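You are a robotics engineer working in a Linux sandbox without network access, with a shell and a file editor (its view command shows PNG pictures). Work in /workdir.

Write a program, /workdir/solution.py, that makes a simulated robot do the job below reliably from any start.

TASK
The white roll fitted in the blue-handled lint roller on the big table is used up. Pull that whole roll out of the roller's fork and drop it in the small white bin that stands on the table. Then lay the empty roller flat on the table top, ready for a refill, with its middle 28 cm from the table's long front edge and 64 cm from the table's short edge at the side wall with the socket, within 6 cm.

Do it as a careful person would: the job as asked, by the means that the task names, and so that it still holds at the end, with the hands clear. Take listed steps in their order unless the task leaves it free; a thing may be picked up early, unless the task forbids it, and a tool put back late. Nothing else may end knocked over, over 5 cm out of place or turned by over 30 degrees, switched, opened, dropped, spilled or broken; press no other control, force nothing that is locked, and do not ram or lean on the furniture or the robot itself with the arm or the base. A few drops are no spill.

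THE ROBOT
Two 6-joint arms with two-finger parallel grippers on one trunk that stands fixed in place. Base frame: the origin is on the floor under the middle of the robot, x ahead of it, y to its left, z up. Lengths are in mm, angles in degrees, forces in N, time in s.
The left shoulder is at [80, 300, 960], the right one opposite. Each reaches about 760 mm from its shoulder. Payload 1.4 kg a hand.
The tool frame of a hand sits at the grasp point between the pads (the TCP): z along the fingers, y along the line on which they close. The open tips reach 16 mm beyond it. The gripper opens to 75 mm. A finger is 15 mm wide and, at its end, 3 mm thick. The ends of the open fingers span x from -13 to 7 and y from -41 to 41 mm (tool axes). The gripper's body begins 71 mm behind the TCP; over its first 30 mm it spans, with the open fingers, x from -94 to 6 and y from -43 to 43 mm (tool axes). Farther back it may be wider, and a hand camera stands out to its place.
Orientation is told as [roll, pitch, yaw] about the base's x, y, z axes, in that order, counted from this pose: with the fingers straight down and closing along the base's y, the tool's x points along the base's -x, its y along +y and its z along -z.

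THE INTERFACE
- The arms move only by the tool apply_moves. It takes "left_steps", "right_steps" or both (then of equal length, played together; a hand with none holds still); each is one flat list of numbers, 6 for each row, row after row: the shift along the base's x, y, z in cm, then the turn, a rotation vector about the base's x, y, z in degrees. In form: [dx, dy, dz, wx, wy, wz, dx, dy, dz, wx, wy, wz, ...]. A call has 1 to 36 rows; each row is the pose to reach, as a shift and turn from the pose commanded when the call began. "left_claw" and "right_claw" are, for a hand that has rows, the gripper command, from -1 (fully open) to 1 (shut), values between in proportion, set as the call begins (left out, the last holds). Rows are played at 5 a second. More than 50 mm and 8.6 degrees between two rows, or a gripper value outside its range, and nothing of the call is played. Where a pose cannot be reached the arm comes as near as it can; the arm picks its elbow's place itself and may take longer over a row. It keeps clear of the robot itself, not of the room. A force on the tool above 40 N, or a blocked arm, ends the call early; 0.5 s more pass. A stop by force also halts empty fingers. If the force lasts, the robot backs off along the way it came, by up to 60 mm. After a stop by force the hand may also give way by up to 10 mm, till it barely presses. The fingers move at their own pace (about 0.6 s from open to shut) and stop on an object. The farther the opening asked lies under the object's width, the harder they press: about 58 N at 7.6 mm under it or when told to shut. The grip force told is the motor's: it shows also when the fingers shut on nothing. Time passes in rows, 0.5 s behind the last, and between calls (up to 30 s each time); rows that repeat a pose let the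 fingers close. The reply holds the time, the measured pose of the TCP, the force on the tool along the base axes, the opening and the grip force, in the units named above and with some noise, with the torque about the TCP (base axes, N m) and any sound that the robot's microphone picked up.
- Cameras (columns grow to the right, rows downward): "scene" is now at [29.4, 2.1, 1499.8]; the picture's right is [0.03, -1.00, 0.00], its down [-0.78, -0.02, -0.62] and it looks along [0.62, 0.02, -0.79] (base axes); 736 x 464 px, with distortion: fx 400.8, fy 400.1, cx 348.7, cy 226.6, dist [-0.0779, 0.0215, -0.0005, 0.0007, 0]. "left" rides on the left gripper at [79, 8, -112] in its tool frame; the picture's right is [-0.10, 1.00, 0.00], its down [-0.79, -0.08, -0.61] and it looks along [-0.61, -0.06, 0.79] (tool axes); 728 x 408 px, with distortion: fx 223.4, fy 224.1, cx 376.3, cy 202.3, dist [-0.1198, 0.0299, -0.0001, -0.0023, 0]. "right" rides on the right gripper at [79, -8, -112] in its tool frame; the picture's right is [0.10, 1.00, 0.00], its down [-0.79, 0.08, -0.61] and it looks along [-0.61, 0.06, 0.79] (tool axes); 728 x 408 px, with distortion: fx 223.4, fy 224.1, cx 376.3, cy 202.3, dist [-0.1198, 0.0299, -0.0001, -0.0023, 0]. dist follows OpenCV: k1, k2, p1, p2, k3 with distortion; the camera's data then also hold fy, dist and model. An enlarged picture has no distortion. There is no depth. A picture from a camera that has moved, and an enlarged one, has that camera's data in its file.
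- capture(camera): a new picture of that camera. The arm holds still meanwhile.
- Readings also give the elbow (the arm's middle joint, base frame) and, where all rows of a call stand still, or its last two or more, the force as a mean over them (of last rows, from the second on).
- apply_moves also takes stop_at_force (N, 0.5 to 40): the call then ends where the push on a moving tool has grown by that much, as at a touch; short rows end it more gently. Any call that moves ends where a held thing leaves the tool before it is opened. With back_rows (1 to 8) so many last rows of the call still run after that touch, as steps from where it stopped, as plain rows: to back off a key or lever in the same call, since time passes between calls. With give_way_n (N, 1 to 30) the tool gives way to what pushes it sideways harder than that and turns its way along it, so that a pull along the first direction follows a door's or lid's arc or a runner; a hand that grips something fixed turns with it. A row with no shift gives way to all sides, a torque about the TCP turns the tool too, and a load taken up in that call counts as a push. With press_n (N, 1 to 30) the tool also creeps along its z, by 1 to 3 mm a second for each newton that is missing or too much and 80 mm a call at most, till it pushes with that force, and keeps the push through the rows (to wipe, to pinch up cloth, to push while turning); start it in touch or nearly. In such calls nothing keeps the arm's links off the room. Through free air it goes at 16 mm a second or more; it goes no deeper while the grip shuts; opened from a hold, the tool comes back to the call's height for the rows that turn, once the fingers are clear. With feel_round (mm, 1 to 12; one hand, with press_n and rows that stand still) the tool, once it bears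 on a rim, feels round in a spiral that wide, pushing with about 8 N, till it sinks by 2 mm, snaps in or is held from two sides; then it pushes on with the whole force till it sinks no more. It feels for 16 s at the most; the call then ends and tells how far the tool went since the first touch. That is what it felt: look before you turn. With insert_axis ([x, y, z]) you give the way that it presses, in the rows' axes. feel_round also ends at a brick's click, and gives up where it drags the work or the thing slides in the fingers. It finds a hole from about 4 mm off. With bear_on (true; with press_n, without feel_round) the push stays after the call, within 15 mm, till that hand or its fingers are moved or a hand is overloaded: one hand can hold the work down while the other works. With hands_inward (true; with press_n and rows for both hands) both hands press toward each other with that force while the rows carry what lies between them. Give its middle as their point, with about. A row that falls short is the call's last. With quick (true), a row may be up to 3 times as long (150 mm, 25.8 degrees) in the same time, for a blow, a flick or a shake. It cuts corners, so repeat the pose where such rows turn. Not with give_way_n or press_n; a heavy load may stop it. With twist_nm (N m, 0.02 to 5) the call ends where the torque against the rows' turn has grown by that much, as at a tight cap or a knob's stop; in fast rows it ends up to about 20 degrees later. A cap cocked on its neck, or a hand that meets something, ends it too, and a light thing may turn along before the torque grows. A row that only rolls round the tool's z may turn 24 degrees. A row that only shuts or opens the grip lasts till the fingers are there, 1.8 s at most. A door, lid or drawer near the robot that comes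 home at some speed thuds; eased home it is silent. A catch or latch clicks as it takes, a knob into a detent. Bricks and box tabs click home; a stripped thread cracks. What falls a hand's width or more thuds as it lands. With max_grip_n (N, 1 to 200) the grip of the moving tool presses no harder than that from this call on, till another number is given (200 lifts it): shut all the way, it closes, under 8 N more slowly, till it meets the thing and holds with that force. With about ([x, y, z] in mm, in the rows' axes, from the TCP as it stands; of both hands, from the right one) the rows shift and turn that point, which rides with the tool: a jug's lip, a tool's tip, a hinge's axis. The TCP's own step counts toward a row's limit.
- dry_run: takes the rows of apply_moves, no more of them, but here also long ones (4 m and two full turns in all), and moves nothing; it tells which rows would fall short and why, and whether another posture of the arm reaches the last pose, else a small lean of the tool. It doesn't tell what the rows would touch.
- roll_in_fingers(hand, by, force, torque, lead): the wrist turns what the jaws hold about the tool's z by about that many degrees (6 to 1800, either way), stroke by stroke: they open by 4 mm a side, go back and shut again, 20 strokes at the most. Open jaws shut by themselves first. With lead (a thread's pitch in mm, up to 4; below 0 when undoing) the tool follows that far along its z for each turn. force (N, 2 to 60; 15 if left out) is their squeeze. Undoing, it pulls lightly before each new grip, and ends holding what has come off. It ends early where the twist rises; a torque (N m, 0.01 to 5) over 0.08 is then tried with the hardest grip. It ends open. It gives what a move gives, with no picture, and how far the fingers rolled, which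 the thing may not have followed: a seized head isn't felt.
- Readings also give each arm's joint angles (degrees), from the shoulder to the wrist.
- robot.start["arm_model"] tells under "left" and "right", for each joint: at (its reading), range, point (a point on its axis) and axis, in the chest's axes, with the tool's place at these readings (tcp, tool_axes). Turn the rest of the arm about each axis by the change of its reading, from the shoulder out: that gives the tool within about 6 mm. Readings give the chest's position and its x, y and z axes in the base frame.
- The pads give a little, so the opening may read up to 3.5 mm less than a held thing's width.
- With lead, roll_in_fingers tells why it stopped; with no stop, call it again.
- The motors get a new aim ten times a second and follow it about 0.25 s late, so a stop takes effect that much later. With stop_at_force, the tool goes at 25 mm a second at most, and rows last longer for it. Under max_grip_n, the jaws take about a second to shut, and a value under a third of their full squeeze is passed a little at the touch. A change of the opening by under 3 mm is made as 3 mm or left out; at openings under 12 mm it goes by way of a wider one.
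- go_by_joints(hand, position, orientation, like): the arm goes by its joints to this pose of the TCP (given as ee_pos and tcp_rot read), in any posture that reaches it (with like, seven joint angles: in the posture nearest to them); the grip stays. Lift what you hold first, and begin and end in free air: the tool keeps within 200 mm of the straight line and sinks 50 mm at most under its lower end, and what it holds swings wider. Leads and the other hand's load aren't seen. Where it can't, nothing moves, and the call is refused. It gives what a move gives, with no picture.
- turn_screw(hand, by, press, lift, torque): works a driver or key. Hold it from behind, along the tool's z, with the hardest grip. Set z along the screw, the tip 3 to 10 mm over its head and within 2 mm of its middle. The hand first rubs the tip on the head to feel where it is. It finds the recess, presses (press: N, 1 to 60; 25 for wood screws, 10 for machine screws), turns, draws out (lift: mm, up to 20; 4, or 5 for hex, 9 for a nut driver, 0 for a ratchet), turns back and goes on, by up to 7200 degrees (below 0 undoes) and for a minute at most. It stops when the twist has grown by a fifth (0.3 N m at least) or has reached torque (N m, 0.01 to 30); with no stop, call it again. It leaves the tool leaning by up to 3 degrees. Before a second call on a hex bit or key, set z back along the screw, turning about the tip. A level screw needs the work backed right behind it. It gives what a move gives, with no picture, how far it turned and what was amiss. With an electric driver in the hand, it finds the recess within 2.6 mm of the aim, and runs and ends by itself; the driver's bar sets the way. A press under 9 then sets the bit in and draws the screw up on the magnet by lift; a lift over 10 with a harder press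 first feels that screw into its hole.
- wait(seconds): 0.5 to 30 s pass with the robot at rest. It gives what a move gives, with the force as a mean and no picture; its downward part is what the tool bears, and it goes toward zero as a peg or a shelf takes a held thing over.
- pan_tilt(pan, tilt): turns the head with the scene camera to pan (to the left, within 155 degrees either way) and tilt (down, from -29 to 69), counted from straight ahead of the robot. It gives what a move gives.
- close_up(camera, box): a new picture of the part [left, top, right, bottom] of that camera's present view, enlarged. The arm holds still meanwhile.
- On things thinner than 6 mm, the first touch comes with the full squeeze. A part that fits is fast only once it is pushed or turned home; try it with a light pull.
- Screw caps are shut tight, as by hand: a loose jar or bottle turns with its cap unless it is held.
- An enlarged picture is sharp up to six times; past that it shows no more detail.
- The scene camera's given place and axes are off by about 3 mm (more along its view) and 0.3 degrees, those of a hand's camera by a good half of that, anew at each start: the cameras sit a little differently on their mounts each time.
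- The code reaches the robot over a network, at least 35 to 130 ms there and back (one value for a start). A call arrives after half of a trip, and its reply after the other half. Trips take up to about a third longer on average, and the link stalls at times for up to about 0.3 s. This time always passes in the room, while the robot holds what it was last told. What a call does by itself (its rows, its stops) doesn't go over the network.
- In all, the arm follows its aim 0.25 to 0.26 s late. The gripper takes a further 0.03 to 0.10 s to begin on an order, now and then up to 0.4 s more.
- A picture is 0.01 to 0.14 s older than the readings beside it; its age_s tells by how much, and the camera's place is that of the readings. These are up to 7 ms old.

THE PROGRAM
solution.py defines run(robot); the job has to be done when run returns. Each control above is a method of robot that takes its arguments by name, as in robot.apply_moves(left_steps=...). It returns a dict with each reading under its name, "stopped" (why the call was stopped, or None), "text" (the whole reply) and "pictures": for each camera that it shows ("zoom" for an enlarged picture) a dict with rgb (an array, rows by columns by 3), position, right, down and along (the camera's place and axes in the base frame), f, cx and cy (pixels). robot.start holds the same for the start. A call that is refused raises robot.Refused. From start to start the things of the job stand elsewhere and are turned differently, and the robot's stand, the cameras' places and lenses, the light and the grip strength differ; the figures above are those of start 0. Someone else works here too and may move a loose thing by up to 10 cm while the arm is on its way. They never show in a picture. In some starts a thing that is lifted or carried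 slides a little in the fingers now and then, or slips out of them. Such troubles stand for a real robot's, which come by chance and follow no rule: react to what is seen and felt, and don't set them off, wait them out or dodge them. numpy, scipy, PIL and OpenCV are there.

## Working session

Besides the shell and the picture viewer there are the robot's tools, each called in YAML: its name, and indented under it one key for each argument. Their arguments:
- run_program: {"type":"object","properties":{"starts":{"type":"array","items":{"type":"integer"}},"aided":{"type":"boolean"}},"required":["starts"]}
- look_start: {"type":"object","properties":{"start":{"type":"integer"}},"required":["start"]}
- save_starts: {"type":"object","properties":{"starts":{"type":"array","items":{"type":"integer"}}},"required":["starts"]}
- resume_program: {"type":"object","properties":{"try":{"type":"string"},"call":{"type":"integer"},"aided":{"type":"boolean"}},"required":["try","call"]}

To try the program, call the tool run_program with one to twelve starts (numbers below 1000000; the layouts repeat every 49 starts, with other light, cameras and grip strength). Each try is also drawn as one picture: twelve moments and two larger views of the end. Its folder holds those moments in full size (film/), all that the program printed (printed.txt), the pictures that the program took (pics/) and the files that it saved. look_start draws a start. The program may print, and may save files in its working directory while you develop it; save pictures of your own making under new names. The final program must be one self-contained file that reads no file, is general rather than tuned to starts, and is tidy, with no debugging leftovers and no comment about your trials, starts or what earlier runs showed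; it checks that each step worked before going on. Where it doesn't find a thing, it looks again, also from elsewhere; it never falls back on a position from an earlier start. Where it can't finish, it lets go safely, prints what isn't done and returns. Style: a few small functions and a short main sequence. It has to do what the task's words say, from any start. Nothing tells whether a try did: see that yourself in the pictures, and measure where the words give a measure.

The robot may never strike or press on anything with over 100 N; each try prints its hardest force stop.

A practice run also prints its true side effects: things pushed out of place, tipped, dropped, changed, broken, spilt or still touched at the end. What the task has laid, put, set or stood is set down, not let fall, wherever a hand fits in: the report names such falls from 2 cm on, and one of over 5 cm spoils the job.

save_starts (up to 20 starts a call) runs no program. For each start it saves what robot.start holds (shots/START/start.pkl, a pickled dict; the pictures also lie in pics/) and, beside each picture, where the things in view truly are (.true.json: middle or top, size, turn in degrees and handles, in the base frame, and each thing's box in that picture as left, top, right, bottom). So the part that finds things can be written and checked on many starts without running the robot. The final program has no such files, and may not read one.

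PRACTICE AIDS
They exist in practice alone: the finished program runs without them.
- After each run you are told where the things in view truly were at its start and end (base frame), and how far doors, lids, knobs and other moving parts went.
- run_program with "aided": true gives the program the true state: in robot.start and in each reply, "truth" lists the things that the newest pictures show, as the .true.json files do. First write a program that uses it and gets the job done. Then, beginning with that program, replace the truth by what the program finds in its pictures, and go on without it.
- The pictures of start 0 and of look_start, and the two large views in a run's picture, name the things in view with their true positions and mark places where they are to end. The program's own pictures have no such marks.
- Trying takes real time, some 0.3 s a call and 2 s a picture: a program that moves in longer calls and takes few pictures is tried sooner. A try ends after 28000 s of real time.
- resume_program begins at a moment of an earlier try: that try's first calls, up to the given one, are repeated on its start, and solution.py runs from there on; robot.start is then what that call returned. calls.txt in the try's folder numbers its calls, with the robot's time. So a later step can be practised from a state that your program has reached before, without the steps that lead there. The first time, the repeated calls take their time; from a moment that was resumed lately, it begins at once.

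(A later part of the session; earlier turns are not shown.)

```bash
cd /workdir; cat > mos.py <<'E'
import sys,cv2,numpy as np
def mosaic(paths,out,cols=3,scale=1.0,gamma=1.0,labels=None):
    ims=[]
    for i,p in enumerate(paths):
        im=cv2.imread(p) if isinstance(p,str) else p
        if gamma!=1: im=(255*(im/255.)**gamma).astype(np.uint8)
        im=cv2.resize(im,None,fx=scale,fy=scale,interpolation=cv2.INTER_AREA if scale<1 else cv2.INTER_CUBIC)
        im=np.ascontiguousarray(im)
        lab=labels[i] if labels else (p[-34:] if isinstance(p,str) else str(i))
        cv2.putText(im,lab,(4,14),0,0.45,(0,255,255),1)
        ims.append(im)
    h=max(i.shape[0] for i in ims);w=max(i.shape[1] for i in ims)
    rows=(len(ims)+cols-1)//cols
    M=np.zeros((rows*h,cols*w,3),np.uint8)
    for k,im in enumerate(ims):
        M[k//cols*h:k//cols*h+im.shape[0],k%cols*w:k%cols*w+im.shape[1]]=im
    cv2.imwrite(out,M)
if __name__=='__main__':
    mosaic(sys.argv[5:],sys.argv[1],int(sys.argv[2]),float(sys.argv[3]),float(sys.argv[4]))
E
mkdir -p v; python3 mos.py v/m1.png 3 0.9 0.75 $(for s in 2 3 4 5 10 12 20 29 35; do echo shots/$s/pics/000_scene.png; done); python3 -c "
import json
for s in (3,14):
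  for c in ('scene','left','right'):
    for t in json.load(open(f'shots/{s}/pics/000_{c}.true.json'))['things']:
        if 'blue' in t['name'] or 'top' in t['name']: print(t)
" | sort -u | head -20
```

```text
{'name': "blue roller's fitted roll", 'centre': [281.0, 91.0, 779.0], 'size': [118.0, 5.0, 5.0], 'yaw': 115.0, 'tilt': 0, 'foot_top_z': [777.0, 782.0], 'box': [138, -12, 150, 5]}
{'name': "blue roller's fitted roll", 'centre': [281.0, 91.0, 779.0], 'size': [118.0, 5.0, 5.0], 'yaw': 115.0, 'tilt': 0, 'foot_top_z': [777.0, 782.0], 'box': [224, 292, 284, 336]}
{'name': "blue roller's fitted roll", 'centre': [281.0, 91.0, 779.0], 'size': [118.0, 5.0, 5.0], 'yaw': 115.0, 'tilt': 0, 'foot_top_z': [777.0, 782.0]}
{'name': "blue roller's fitted roll", 'centre': [334.0, 100.0, 779.0], 'size': [118.0, 5.0, 5.0], 'yaw': -156.0, 'tilt': 0, 'foot_top_z': [777.0, 782.0], 'box': [770, 59, 812, 79]}
{'name': "blue roller's fitted roll", 'centre': [334.0, 100.0, 779.0], 'size': [118.0, 5.0, 5.0], 'yaw': -156.0, 'tilt': 0, 'foot_top_z': [777.0, 782.0], 'box': [98, 15, 228, 143]}
{'name': "blue roller's fitted roll", 'centre': [334.0, 100.0, 779.0], 'size': [118.0, 5.0, 5.0], 'yaw': -156.0, 'tilt': 0, 'foot_top_z': [777.0, 782.0]}
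{'name': "blue roller's outer sheet", 'centre': [643.0, 205.0, 780.0], 'corners': [[638.0, 260.0, 787.0], [593.0, 231.0, 787.0], [647.0, 149.0, 787.0], [691.0, 178.0, 787.0]], 'top_z': 807.0, 'own_corners': [[628.0, 254.0, 807.0], [682.0, 171.0, 807.0], [652.0, 152.0, 802.0], [598.0, 234.0, 802.0]], 'lies_open': 0.48, 'box': [152, 137, 208, 185]}
{'name': "blue roller's outer sheet", 'centre': [643.0, 205.0, 780.0], 'corners': [[638.0, 260.0, 787.0], [593.0, 231.0, 787.0], [647.0, 149.0, 787.0], [691.0, 178.0, 787.0]], 'top_z': 807.0, 'own_corners': [[628.0, 254.0, 807.0], [682.0, 171.0, 807.0], [652.0, 152.0, 802.0], [598.0, 234.0, 802.0]], 'lies_open': 0.48, 'box': [226, 159, 274, 198]}
{'name': "blue roller's outer sheet", 'centre': [643.0, 205.0, 780.0], 'corners': [[638.0, 260.0, 787.0], [593.0, 231.0, 787.0], [647.0, 149.0, 787.0], [691.0, 178.0, 787.0]], 'top_z': 807.0, 'own_corners': [[628.0, 254.0, 807.0], [682.0, 171.0, 807.0], [652.0, 152.0, 802.0], [598.0, 234.0, 802.0]], 'lies_open': 0.48, 'box': [323, 255, 369, 303]}
{'name': "blue roller's outer sheet", 'centre': [643.0, 205.0, 780.0], 'corners': [[638.0, 260.0, 787.0], [593.0, 231.0, 787.0], [647.0, 149.0, 787.0], [691.0, 178.0, 787.0]], 'top_z': 807.0, 'own_corners': [[628.0, 254.0, 807.0], [682.0, 171.0, 807.0], [652.0, 152.0, 802.0], [598.0, 234.0, 802.0]], 'lies_open': 0.48, 'box': [324, 251, 377, 296]}
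{'name': "blue roller's outer sheet", 'centre': [643.0, 205.0, 780.0], 'corners': [[638.0, 260.0, 787.0], [593.0, 231.0, 787.0], [647.0, 149.0, 787.0], [691.0, 178.0, 787.0]], 'top_z': 807.0, 'own_corners': [[628.0, 254.0, 807.0], [682.0, 171.0, 807.0], [652.0, 152.0, 802.0], [598.0, 234.0, 802.0]], 'lies_open': 0.48, 'box': [554, 263, 618, 302]}
{'name': "blue roller's outer sheet", 'centre': [643.0, 205.0, 780.0], 'corners': [[638.0, 260.0, 787.0], [593.0, 231.0, 787.0], [647.0, 149.0, 787.0], [691.0, 178.0, 787.0]], 'top_z': 807.0, 'own_corners': [[628.0, 254.0, 807.0], [682.0, 171.0, 807.0], [652.0, 152.0, 802.0], [598.0, 234.0, 802.0]], 'lies_open': 0.48, 'box': [596, 254, 689, 299]}
{'name': 'blue lint roller', 'centre': [304.0, 167.0, 774.0], 'size': [124.0, 161.0, 28.0], 'yaw': -156.0, 'tilt': 0, 'foot_top_z': [760.0, 787.0], 'box': [214, 271, 306, 339]}
{'name': 'blue lint roller', 'centre': [304.0, 167.0, 774.0], 'size': [124.0, 161.0, 28.0], 'yaw': -156.0, 'tilt': 0, 'foot_top_z': [760.0, 787.0], 'box': [662, 20, 961, 181]}
{'name': 'blue lint roller', 'centre': [304.0, 167.0, 774.0], 'size': [124.0, 161.0, 28.0], 'yaw': -156.0, 'tilt': 0, 'foot_top_z': [760.0, 787.0], 'box': [70, -41, 302, 148]}
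{'name': 'blue lint roller', 'centre': [348.0, 123.0, 774.0], 'size': [124.0, 161.0, 28.0], 'yaw': 115.0, 'tilt': 0, 'foot_top_z': [760.0, 787.0], 'box': [211, 252, 288, 340]}
{'name': 'blue lint roller', 'centre': [348.0, 123.0, 774.0], 'size': [124.0, 161.0, 28.0], 'yaw': 115.0, 'tilt': 0, 'foot_top_z': [760.0, 787.0], 'box': [69, -45, 276, 167]}
{'name': 'blue lint roller', 'centre': [348.0, 123.0, 774.0], 'size': [124.0, 161.0, 28.0], 'yaw': 115.0, 'tilt': 0, 'foot_top_z': [760.0, 787.0], 'box': [722, -42, 990, 161]}
{'name': 'blue roller drum', 'centre': [281.0, 91.0, 779.0], 'moves': 'turns', 'axis': [-0.42, 0.91, 0.0], 'pivot': [281.0, 91.0, 779.0], 'now': 0.0, 'shut_open': [0.0, 360.0], 'box': [223, 287, 286, 341]}
{'name': 'blue roller drum', 'centre': [281.0, 91.0, 779.0], 'moves': 'turns', 'axis': [-0.42, 0.91, 0.0], 'pivot': [281.0, 91.0, 779.0], 'now': 0.0, 'shut_open': [0.0, 360.0], 'box': [35, -59, 176, 98]}
```

View /workdir/v/m1.png

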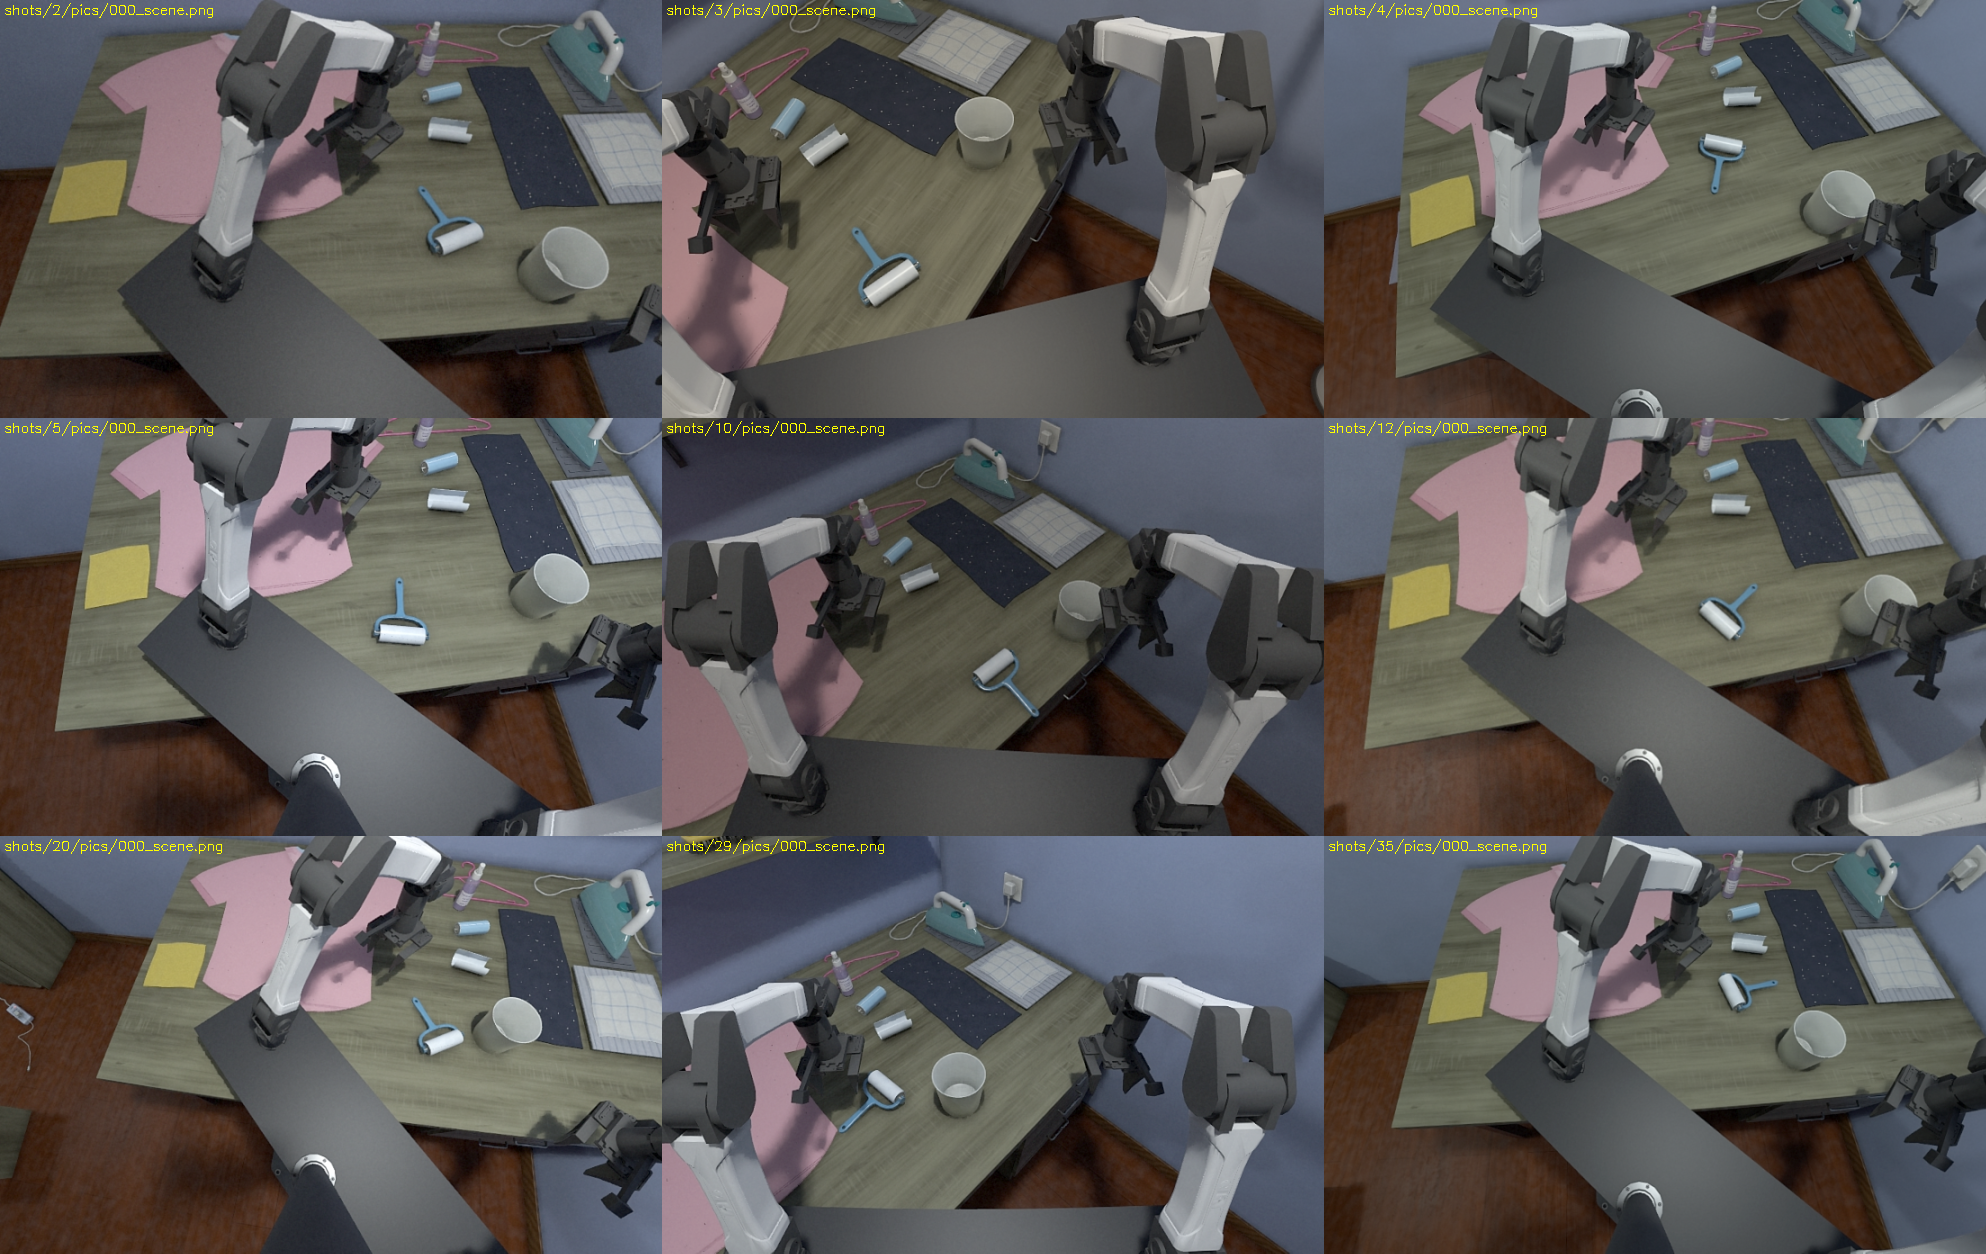

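```bash
cd /workdir; cat > solution.py <<'E'
import numpy as np, cv2, pickle
def proj(p,P):
    d=np.array(P,float)-p['position']
    x,y=d@p['right']/(d@p['along']),d@p['down']/(d@p['along'])
    k=p.get('dist',np.zeros(5)); r=x*x+y*y
    s=1+k[0]*r+k[1]*r*r
    return np.array([p['cx']+p['f']*x*s,p['cy']+p.get('fy',p['f'])*y*s])
def run(robot):
    th={t['name']:t for t in robot.start['truth']['things']} if isinstance(robot.start['truth'],dict) else {t['name']:t for t in robot.start['truth']}
    print(robot.start['truth'])
    print([a for a in dir(robot) if not a.startswith('_')])
    p=robot.start['pictures']['scene']
    c=proj(p,th['blue lint roller']['centre'])
    r=robot.close_up(camera='scene',box=[int(c[0]-70),int(c[1]-55),int(c[0]+70),int(c[1]+55)])
    print(r['text']); print({k:(v if k!='rgb' else v.shape) for k,v in r['pictures']['zoom'].items()})
    c=proj(p,th['table bin']['centre'])
    r=robot.close_up(camera='scene',box=[int(c[0]-70),int(c[1]-55),int(c[0]+70),int(c[1]+55)])
    d=np.array(th['blue roller drum']['centre'])
    s=np.array(robot.start['left_ee_pos'])
    tgt=d+[60,0,60]
    n=8
    rows=[]
    for i in range(1,n+1): rows+=list((tgt-s)*i/n/10)+[0,0,0]
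    r=robot.apply_moves(left_steps=rows)
    print(r['text'], r['pictures'].keys())
    r=robot.capture(camera='left')
    p=r['pictures']['left']; c=proj(p,d)
    r=robot.close_up(camera='left',box=[int(c[0]-110),int(max(0,c[1]-70)),int(c[0]+110),int(c[1]+70)])
    print(r['text'])
E
```

```text
(no output)
```

run_program:
  starts: [5]
  aided: true

```text
start 5: the program ran to its end; ended at 3 s after 5 calls; force stops 0; side effects: none; picture: runs/005_start5/film.png
truly, at the start (base frame, mm): blue lint roller middle [368.0, 69.0, 774.0], turned 123.0 degrees; blue roller's fitted roll middle [306.0, 29.0, 779.0], turned 123.0 degrees; table bin middle [588.0, -178.0, 820.0], turned -137.0 degrees; clothes care table top [583.0, 264.0, 760.0], turned -45.0 degrees; blue roller drum middle [306.0, 29.0, 779.0], turned to 0.0 degrees (shut 0.0, open 360.0); polo shirt middle [429.0, 613.0, 762.0], its own corners (two of the hem, then the upper outer ends) [[42.0, 578.0, 762.0], [393.0, 225.0, 762.0], [809.0, 452.0, 761.0], [268.0, 993.0, 761.0]], the middle of its top edge [650.0, 834.0, 762.0], 100% lying open; blue roller's outer sheet middle [714.0, 134.0, 780.0], its own corners [[699.0, 183.0, 807.0], [752.0, 101.0, 807.0], [722.0, 81.0, 802.0], [669.0, 163.0, 802.0]], 48% lying open
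truly, at the end (base frame, mm): blue lint roller middle [368.0, 69.0, 774.0], turned 123.0 degrees; blue roller's fitted roll middle [306.0, 29.0, 779.0], turned 123.0 degrees; table bin middle [588.0, -178.0, 820.0], turned -137.0 degrees; clothes care table top [583.0, 264.0, 760.0], turned -45.0 degrees; blue roller drum middle [306.0, 29.0, 779.0], turned to 0.0 degrees (shut 0.0, open 360.0); blue roller's outer sheet middle [714.0, 134.0, 780.0], its own corners [[699.0, 183.0, 807.0], [752.0, 101.0, 807.0], [722.0, 81.0, 802.0], [669.0, 163.0, 802.0]], 48% lying open
truly, parts that move: blue roller drum turns from 0 (shut) to 360 (open) degrees: 0 at the start, 0 to 0 on the way, 0 at the end
centre': [368.0, 69.0, 774.0], 'size': [124.0, 161.0, 28.0], 'yaw': 123.0, 'tilt': 0, 'foot_top_z': [760.0, 787.0]}, {'name': "blue roller's fitted roll", 'centre': [306.0, 29.0, 779.0], 'size': [118.0, 5.0, 5.0], 'yaw': 123.0, 'tilt': 0, 'foot_top_z': [777.0, 782.0]}, {'name': 'table bin', 'centre': [588.0, -178.0, 820.0], 'size': [122.0, 119.0, 120.0], 'yaw': -137.0, 'tilt': 0, 'foot_top_z': [760.0, 880.0]}, {'name': 'clothes care table', 'top': [583.0, 264.0, 760.0], 'size': [1610.0, 958.0], 'yaw': -45.0}, {'name': 'blue roller drum', 'centre': [306.0, 29.0, 779.0], 'moves': 'turns', 'axis': [-0.55, 0.84, 0.0], 'pivot': [306.0, 29.0, 779.0], 'now': 0.0, 'shut_open': [0.0, 360.0]}, {'name': 'polo shirt', 'centre': [429.0, 613.0, 762.0], 'corners': [[573.0, 910.0, 767.0], [209.0, 982.0, 762.0], [314.0, 249.0, 762.0], [798.0, 393.0, 762.0]], 'top_z': 773.0, 'own_corners': [[42.0, 578.0, 762.0], [393.0, 225.0, 762.0], [809.0, 452.0, 761.0], [268.0, 993.0, 761.0]], 'lies_open': 1.0, 'neck': [650.0, 834.0, 762.0]}, {'name': "blue roller's outer sheet", 'centre': [714.0,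 134.0, 780.0], 'corners': [[709.0, 189.0, 787.0], [664.0, 160.0, 787.0], [717.0, 78.0, 787.0], [762.0, 107.0, 787.0]], 'top_z': 807.0, 'own_corners': [[699.0, 183.0, 807.0], [752.0, 101.0, 807.0], [722.0, 81.0, 802.0], [669.0, 163.0, 802.0]], 'lies_open': 0.48}]
['Refused', 'start']
4.11 times; it has an f, cx and cy of its own
{'position': array([  -2.2,   34.8, 1480.2]), 'right': array([ 0.6221, -0.7829,  0.    ]), 'down': array([-0.7297, -0.5798, -0.3624]), 'along': array([ 0.2837,  0.2254, -0.932 ]), 'f': 1498.6, 'cx': -29.9, 'cy': 299.8, 'age_s': 0.095, 'rgb': (461, 736, 3)}
time: 2.5
left_ee_pos: [366.3, 31.1, 842.1]
left_tcp_rot: [0.3, 0.4, -0.2]
left_contact_force: [-6.6, 4.5, 0.1]
left_ft_torque: [-0.04, -0.03, -0.01]
left_finger_gap: 74.9
left_grasp_force: 0.1
left_joint angles: [37.5, 43.4, 0.0, 76.4, 60.8, 90.0, 37.3]
left_elbow: [220.0, 176.9, 1152.0]
right_ee_pos: [397.1, -300.6, 884.6]
right_tcp_rot: [0.3, -0.1, 0.1]
right_contact_force: [-0.4, 0.3, 0.3]
right_ft_torque: [-0.02, 0.03, 0.04]
right_finger_gap: 74.9
right_grasp_force: 0.1
right_joint angles: [-0.2, 26.8, 0.0, 93.3, 59.9, 89.7, -0.3]
right_elbow: [199.1, -301.0, 1196.0]
left joints allow a turn about the tool's z of: [160.0, -80.0]
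chest position: [0.0, 0.2, 959.8]
chest axes: [[1.0, 0.0, 0.0], [0.0, 1.0, 0.0], [0.0, 0.0, 1.0]]
head pan, tilt: [38.5, 68.8] dict_keys([])
2.52 times; it has an f, cx and cy of its own
```

```bash
cd /workdir; ls runs/005_start5 runs/005_start5/*; cat runs/005_start5/calls.txt; head -c 600 runs/005_start5/printed.txt; cd runs/005_start5/pics; cat 001*.json
```

```text
runs/005_start5/calls.txt
runs/005_start5/film.png
runs/005_start5/printed.txt
runs/005_start5/solution.py

runs/005_start5:
calls.txt
film
film.png
pics
printed.txt
solution.py

runs/005_start5/film:
00_0s.png
01_0s.png
02_0s.png
03_0s.png
04_0s.png
05_0s.png
06_3s.png
07_3s.png
08_3s.png
09_3s.png
10_3s.png
11_3s.png

runs/005_start5/pics:
000_left.json
000_left.png
000_right.json
000_right.png
000_scene.json
000_scene.png
001_zoom.json
001_zoom.png
002_zoom.json
002_zoom.png
004_left.json
004_left.png
005_zoom.json
005_zoom.png
1 0.1 s close_up
2 0.3 s close_up
3 2.5 s apply_moves
4 2.7 s capture
5 2.8 s close_up
[{'name': 'blue lint roller', 'centre': [368.0, 69.0, 774.0], 'size': [124.0, 161.0, 28.0], 'yaw': 123.0, 'tilt': 0, 'foot_top_z': [760.0, 787.0]}, {'name': "blue roller's fitted roll", 'centre': [306.0, 29.0, 779.0], 'size': [118.0, 5.0, 5.0], 'yaw': 123.0, 'tilt': 0, 'foot_top_z': [777.0, 782.0]}, {'name': 'table bin', 'centre': [588.0, -178.0, 820.0], 'size': [122.0, 119.0, 120.0], 'yaw': -137.0, 'tilt': 0, 'foot_top_z': [760.0, 880.0]}, {'name': 'clothes care table', 'top': [583.0, 264.0, 760.0], 'size': [1610.0, 958.0], 'yaw': -45.0}, {'name': 'blue roller drum', 'centre': [306.0, 29.0, 7{"position": [-2.2, 34.8, 1480.2], "right": [0.6221, -0.7829, 0.0], "down": [-0.7297, -0.5798, -0.3624], "along": [0.2837, 0.2254, -0.932], "f": 1498.6, "cx": -29.9, "cy": 299.8, "age_s": 0.095}
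```

View /workdir/runs/005_start5/film.png

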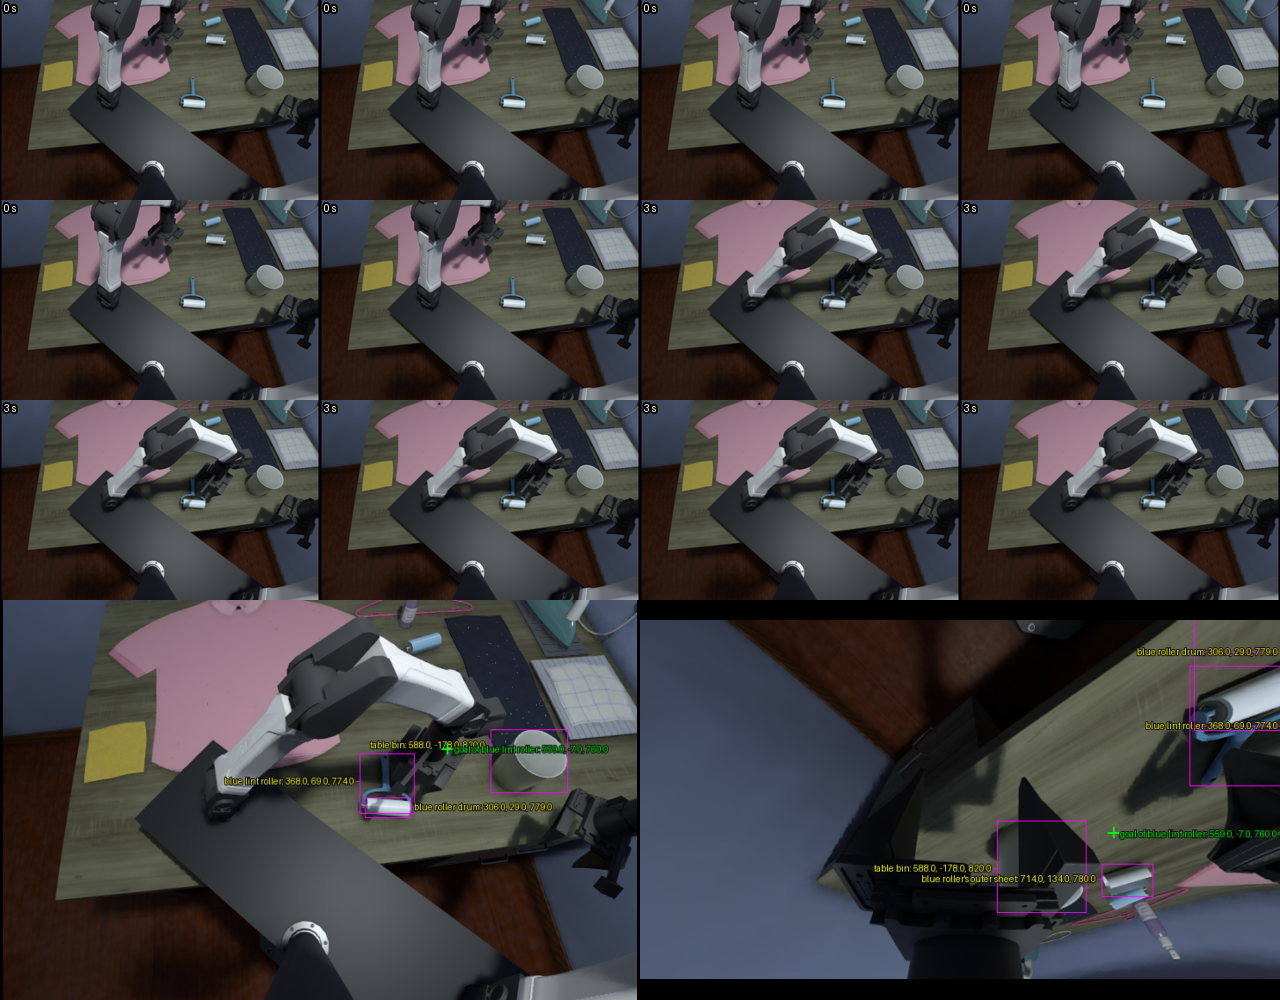

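```bash
cd /workdir; python3 mos.py v/m1.png 2 1.2 0.8 runs/005_start5/pics/00{1_zoom,2_zoom,4_left,5_zoom}.png
```

```text
(no output)
```

View /workdir/v/m1.png

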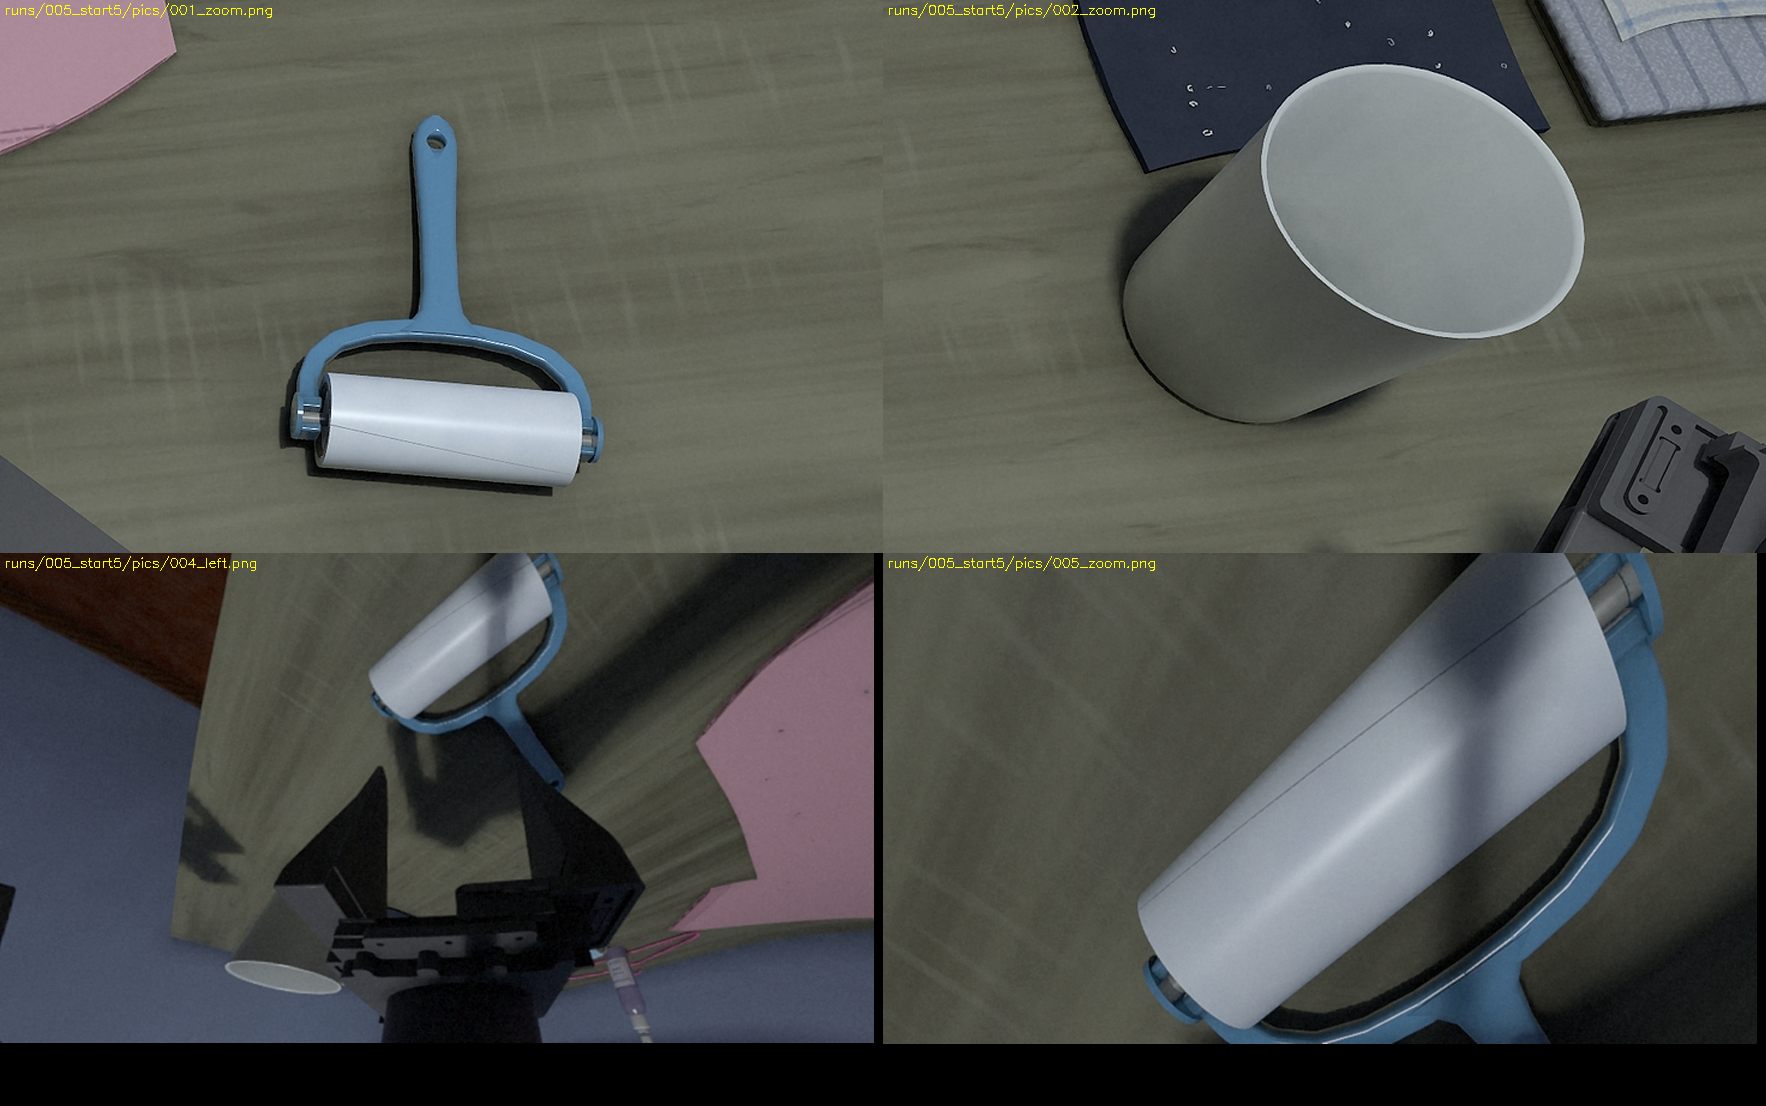

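```bash
cd /workdir; cat > solution.py <<'E'
import numpy as np, cv2, pickle
from scipy.spatial.transform import Rotation as Rot
def proj(p,P):
    d=np.array(P,float)-p['position']
    x,y=d@p['right']/(d@p['along']),d@p['down']/(d@p['along'])
    k=p.get('dist',np.zeros(5)); r=x*x+y*y
    s=1+k[0]*r+k[1]*r*r
    return np.array([p['cx']+p['f']*x*s,p['cy']+p.get('fy',p['f'])*y*s])
def zoom(robot,cam,p,P,w):
    c=proj(p,P); h=w*0.6
    return robot.close_up(camera=cam,box=[int(c[0]-w),int(c[1]-h),int(c[0]+w),int(c[1]+h)])
def run(robot):
    th={t['name']:t for t in robot.start['truth']}
    p=robot.start['pictures']['scene']
    d=np.array(th['blue roller drum']['centre']); a=np.array(th['blue roller drum']['axis'])
    zoom(robot,'scene',p,d,50)
    for arm,sg in (('left',1),('right',-1)):
        s=np.array(robot.start[arm+'_ee_pos'])
        tgt=d+a*sg*70+[60,0,15] 
        if arm=='left': tgt=d+[15,135,20]
        else: tgt=d+[80,-95,20]
        n=8
        rows=[]
        mid=tgt+[0,0,60]
        for i in range(1,n+1): rows+=list((mid-s)*i/n/10)+[0,0,0]
        for i in range(1,3): rows+=list((mid+(tgt-mid)*i/2-s)/10)+[0,0,0]
        r=robot.apply_moves(**{arm+'_steps':rows})
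        print(r['text'])
        r=robot.capture(camera=arm)
        p=r['pictures'][arm]
        zoom(robot,arm,p,d+a*55*sg,70)
        zoom(robot,arm,p,d-a*55*sg,60)
        rows=[]
        for i in range(1,3): rows+=[0,0,3*i,0,0,0]
        for i in range(1,n+1): rows+=list((mid+(s-mid)*i/n-tgt)/10)+[0,0,0]
        r=robot.apply_moves(**{arm+'_steps':rows})
E
```

```text
(no output)
```

run_program:
  starts: [17]
  aided: true

```text
start 17: the program ran to its end; ended at 11 s after 11 calls; force stops 0; side effects: none; picture: runs/006_start17/film.png
truly, at the start (base frame, mm): blue lint roller middle [416.0, 82.0, 774.0], turned 91.0 degrees; blue roller's fitted roll middle [343.0, 81.0, 779.0], turned 91.0 degrees; table bin middle [637.0, -120.0, 820.0], turned -160.0 degrees; clothes care table top [618.0, 371.0, 760.0], turned -45.0 degrees; blue roller drum middle [343.0, 81.0, 779.0], turned to 0.0 degrees (shut 0.0, open 360.0); blue roller's outer sheet middle [749.0, 240.0, 780.0], its own corners [[734.0, 289.0, 807.0], [788.0, 207.0, 807.0], [758.0, 187.0, 802.0], [704.0, 269.0, 802.0]], 48% lying open
truly, at the end (base frame, mm): blue lint roller middle [416.0, 82.0, 774.0], turned 91.0 degrees; blue roller's fitted roll middle [343.0, 81.0, 779.0], turned 91.0 degrees; table bin middle [637.0, -120.0, 820.0], turned -160.0 degrees; clothes care table top [618.0, 371.0, 760.0], turned -45.0 degrees; blue roller drum middle [343.0, 81.0, 779.0], turned to 0.0 degrees (shut 0.0, open 360.0); blue roller's outer sheet middle [749.0, 240.0, 780.0], its own corners [[734.0, 289.0, 807.0], [788.0, 207.0, 807.0], [758.0, 187.0, 802.0], [704.0, 269.0, 802.0]], 48% lying open
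truly, parts that move: blue roller drum turns from 0 (shut) to 360 (open) degrees: 0 at the start, 0 to 0 on the way, 0 at the end
time: 2.7
left_ee_pos: [360.1, 215.5, 802.3]
left_tcp_rot: [-0.5, -1.0, -0.5]
left_contact_force: [0.6, 1.0, 2.3]
left_ft_torque: [0.01, 0.07, 0.0]
left_finger_gap: 75.0
left_grasp_force: 0.0
left_joint angles: [13.7, 28.5, 0.0, 111.3, 39.1, 89.7, 13.2]
left_elbow: [202.0, 265.1, 1192.1]
right_ee_pos: [397.6, -303.4, 884.4]
right_tcp_rot: [-0.5, -0.1, 0.0]
right_contact_force: [-0.4, -0.1, -0.2]
right_ft_torque: [0.0, -0.02, 0.0]
right_finger_gap: 75.0
right_grasp_force: 0.1
right_joint angles: [-0.3, 26.8, 0.0, 93.2, 59.8, 90.5, -0.3]
right_elbow: [199.1, -301.2, 1195.7]
left joints allow a turn about the tool's z of: [140.0, -110.0]
chest position: [0.1, -0.0, 960.0]
chest axes: [[1.0, 0.0, 0.0], [0.0, 1.0, 0.0], [0.0, 0.0, 1.0]]
head pan, tilt: [38.0, 55.1]
time: 8.3
left_ee_pos: [398.6, 297.6, 886.2]
left_tcp_rot: [-0.1, -0.6, -0.4]
left_contact_force: [-3.8, -0.3, 0.6]
left_ft_torque: [-0.03, 0.0, 0.01]
left_finger_gap: 75.0
left_grasp_force: 0.1
left_joint angles: [0.3, 26.4, 0.0, 93.3, 59.6, 89.9, 0.0]
left_elbow: [197.0, 298.8, 1195.9]
right_ee_pos: [426.6, -10.5, 806.2]
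right_tcp_rot: [0.5, -0.5, 0.1]
right_contact_force: [-3.5, -3.1, 2.2]
right_ft_torque: [0.02, 0.14, 0.03]
right_finger_gap: 75.0
right_grasp_force: 0.1
right_joint angles: [35.2, 60.9, 0.0, 52.3, 66.1, 89.9, 35.0]
right_elbow: [264.9, -156.1, 1088.0]
right joints allow a turn about the tool's z of: [80.0, -160.0]
chest position: [0.1, -0.0, 960.0]
chest axes: [[1.0, 0.0, 0.0], [0.0, 1.0, 0.0], [0.0, 0.0, 1.0]]
head pan, tilt: [38.0, 55.1]
```

```bash
cd /workdir; python3 mos.py v/m1.png 3 0.9 0.7 $(ls runs/006_start17/pics/*.png | grep -v 000_)
```

```text
(no output)
```

View /workdir/v/m1.png

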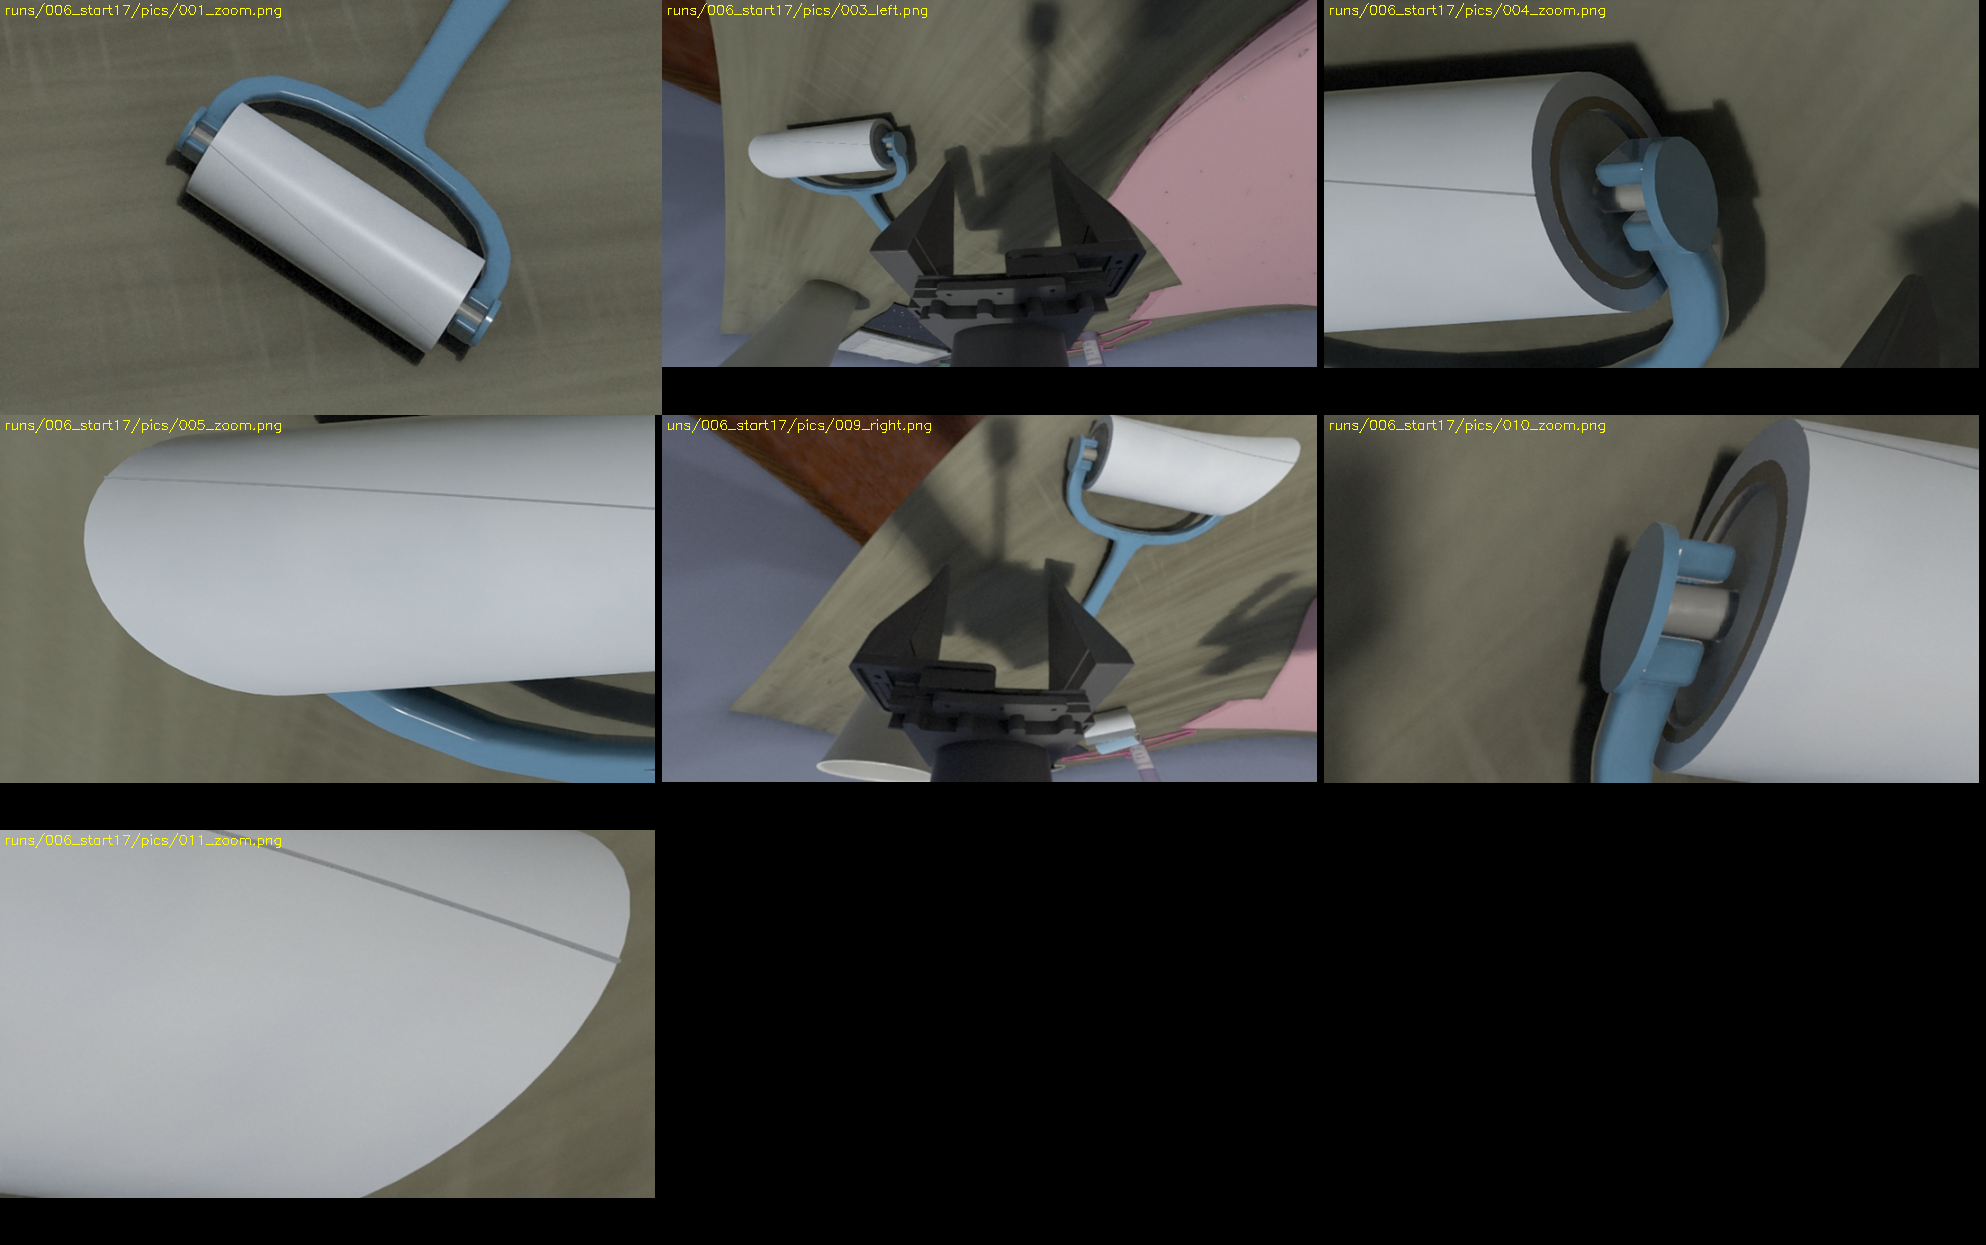

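```bash
cd /workdir; cat > util.py <<'E'
import json,cv2,numpy as np,glob,pickle
def load(path):
    p=json.load(open(path.replace('.png','.json')))
    for k in ('position','right','down','along','dist'):
        if k in p: p[k]=np.array(p[k],float)
    p['rgb']=cv2.imread(path)[:,:,::-1].copy()
    return p
def proj(p,P):
    d=np.asarray(P,float)-p['position']
    z=d@p['along']; x,y=d@p['right']/z,d@p['down']/z
    k=p.get('dist',np.zeros(5)); r=x*x+y*y
    s=1+k[0]*r+k[1]*r*r+k[4]*r**3
    xd=x*s+2*k[2]*x*y+k[3]*(r+2*x*x); yd=y*s+k[2]*(r+2*y*y)+2*k[3]*x*y
    return np.stack([p['cx']+p['f']*xd,p['cy']+p.get('fy',p['f'])*yd],-1)
def rect(p,o,ex,ey,xr,yr,s):
    xs=np.arange(xr[0],xr[1],1/s); ys=np.arange(yr[1],yr[0],-1/s)
    X,Y=np.meshgrid(xs,ys)
    uv=proj(p,np.array(o)+X[...,None]*np.array(ex)+Y[...,None]*np.array(ey)).astype(np.float32)
    return cv2.remap(p['rgb'],uv[...,0],uv[...,1],cv2.INTER_LINEAR)
def grid(im,xr,yr,s,step=10):
    im=np.ascontiguousarray(im)
    for x in range(int(np.ceil(xr[0]/step))*step,xr[1],step):
        c=int((x-xr[0])*s); ov=im.copy(); cv2.line(ov,(c,0),(c,im.shape[0]),(255,255,0),1); im=cv2.addWeighted(ov,.3,im,.7,0); cv2.putText(im,str(x),(c+1,12),0,.35,(255,255,0))
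    for y in range(int(np.ceil(yr[0]/step))*step,yr[1],step):
        r=int((yr[1]-y)*s); ov=im.copy(); cv2.line(ov,(0,r),(im.shape[1],r),(255,255,0),1); im=cv2.addWeighted(ov,.3,im,.7,0); cv2.putText(im,str(y),(1,r-1),0,.35,(255,255,0))
    return im
def truth(s):
    th={}
    for c in ['left','right','scene']:
        for t in json.load(open(f'/workdir/shots/{s}/pics/000_{c}.true.json'))['things']: th[t['name']]=t
    return th
E
python3 -c "
from util import *
from mos import mosaic
o=[]
for path,c,a in (('runs/005_start5/pics/001_zoom.png',[306,29,773],33),('runs/006_start17/pics/001_zoom.png',[343,81,773],1)):
    p=load(path); a=np.radians(a)
    im=rect(p,c,[np.cos(a),np.sin(a),0],[-np.sin(a),np.cos(a),0],(-30,165),(-75,75),5)
    o.append(grid(im,(-30,165),(-75,75),5)[:,:,::-1])
mosaic(o,'v/m1.png',2,1,0.8)
"
```

```text
(no output)
```

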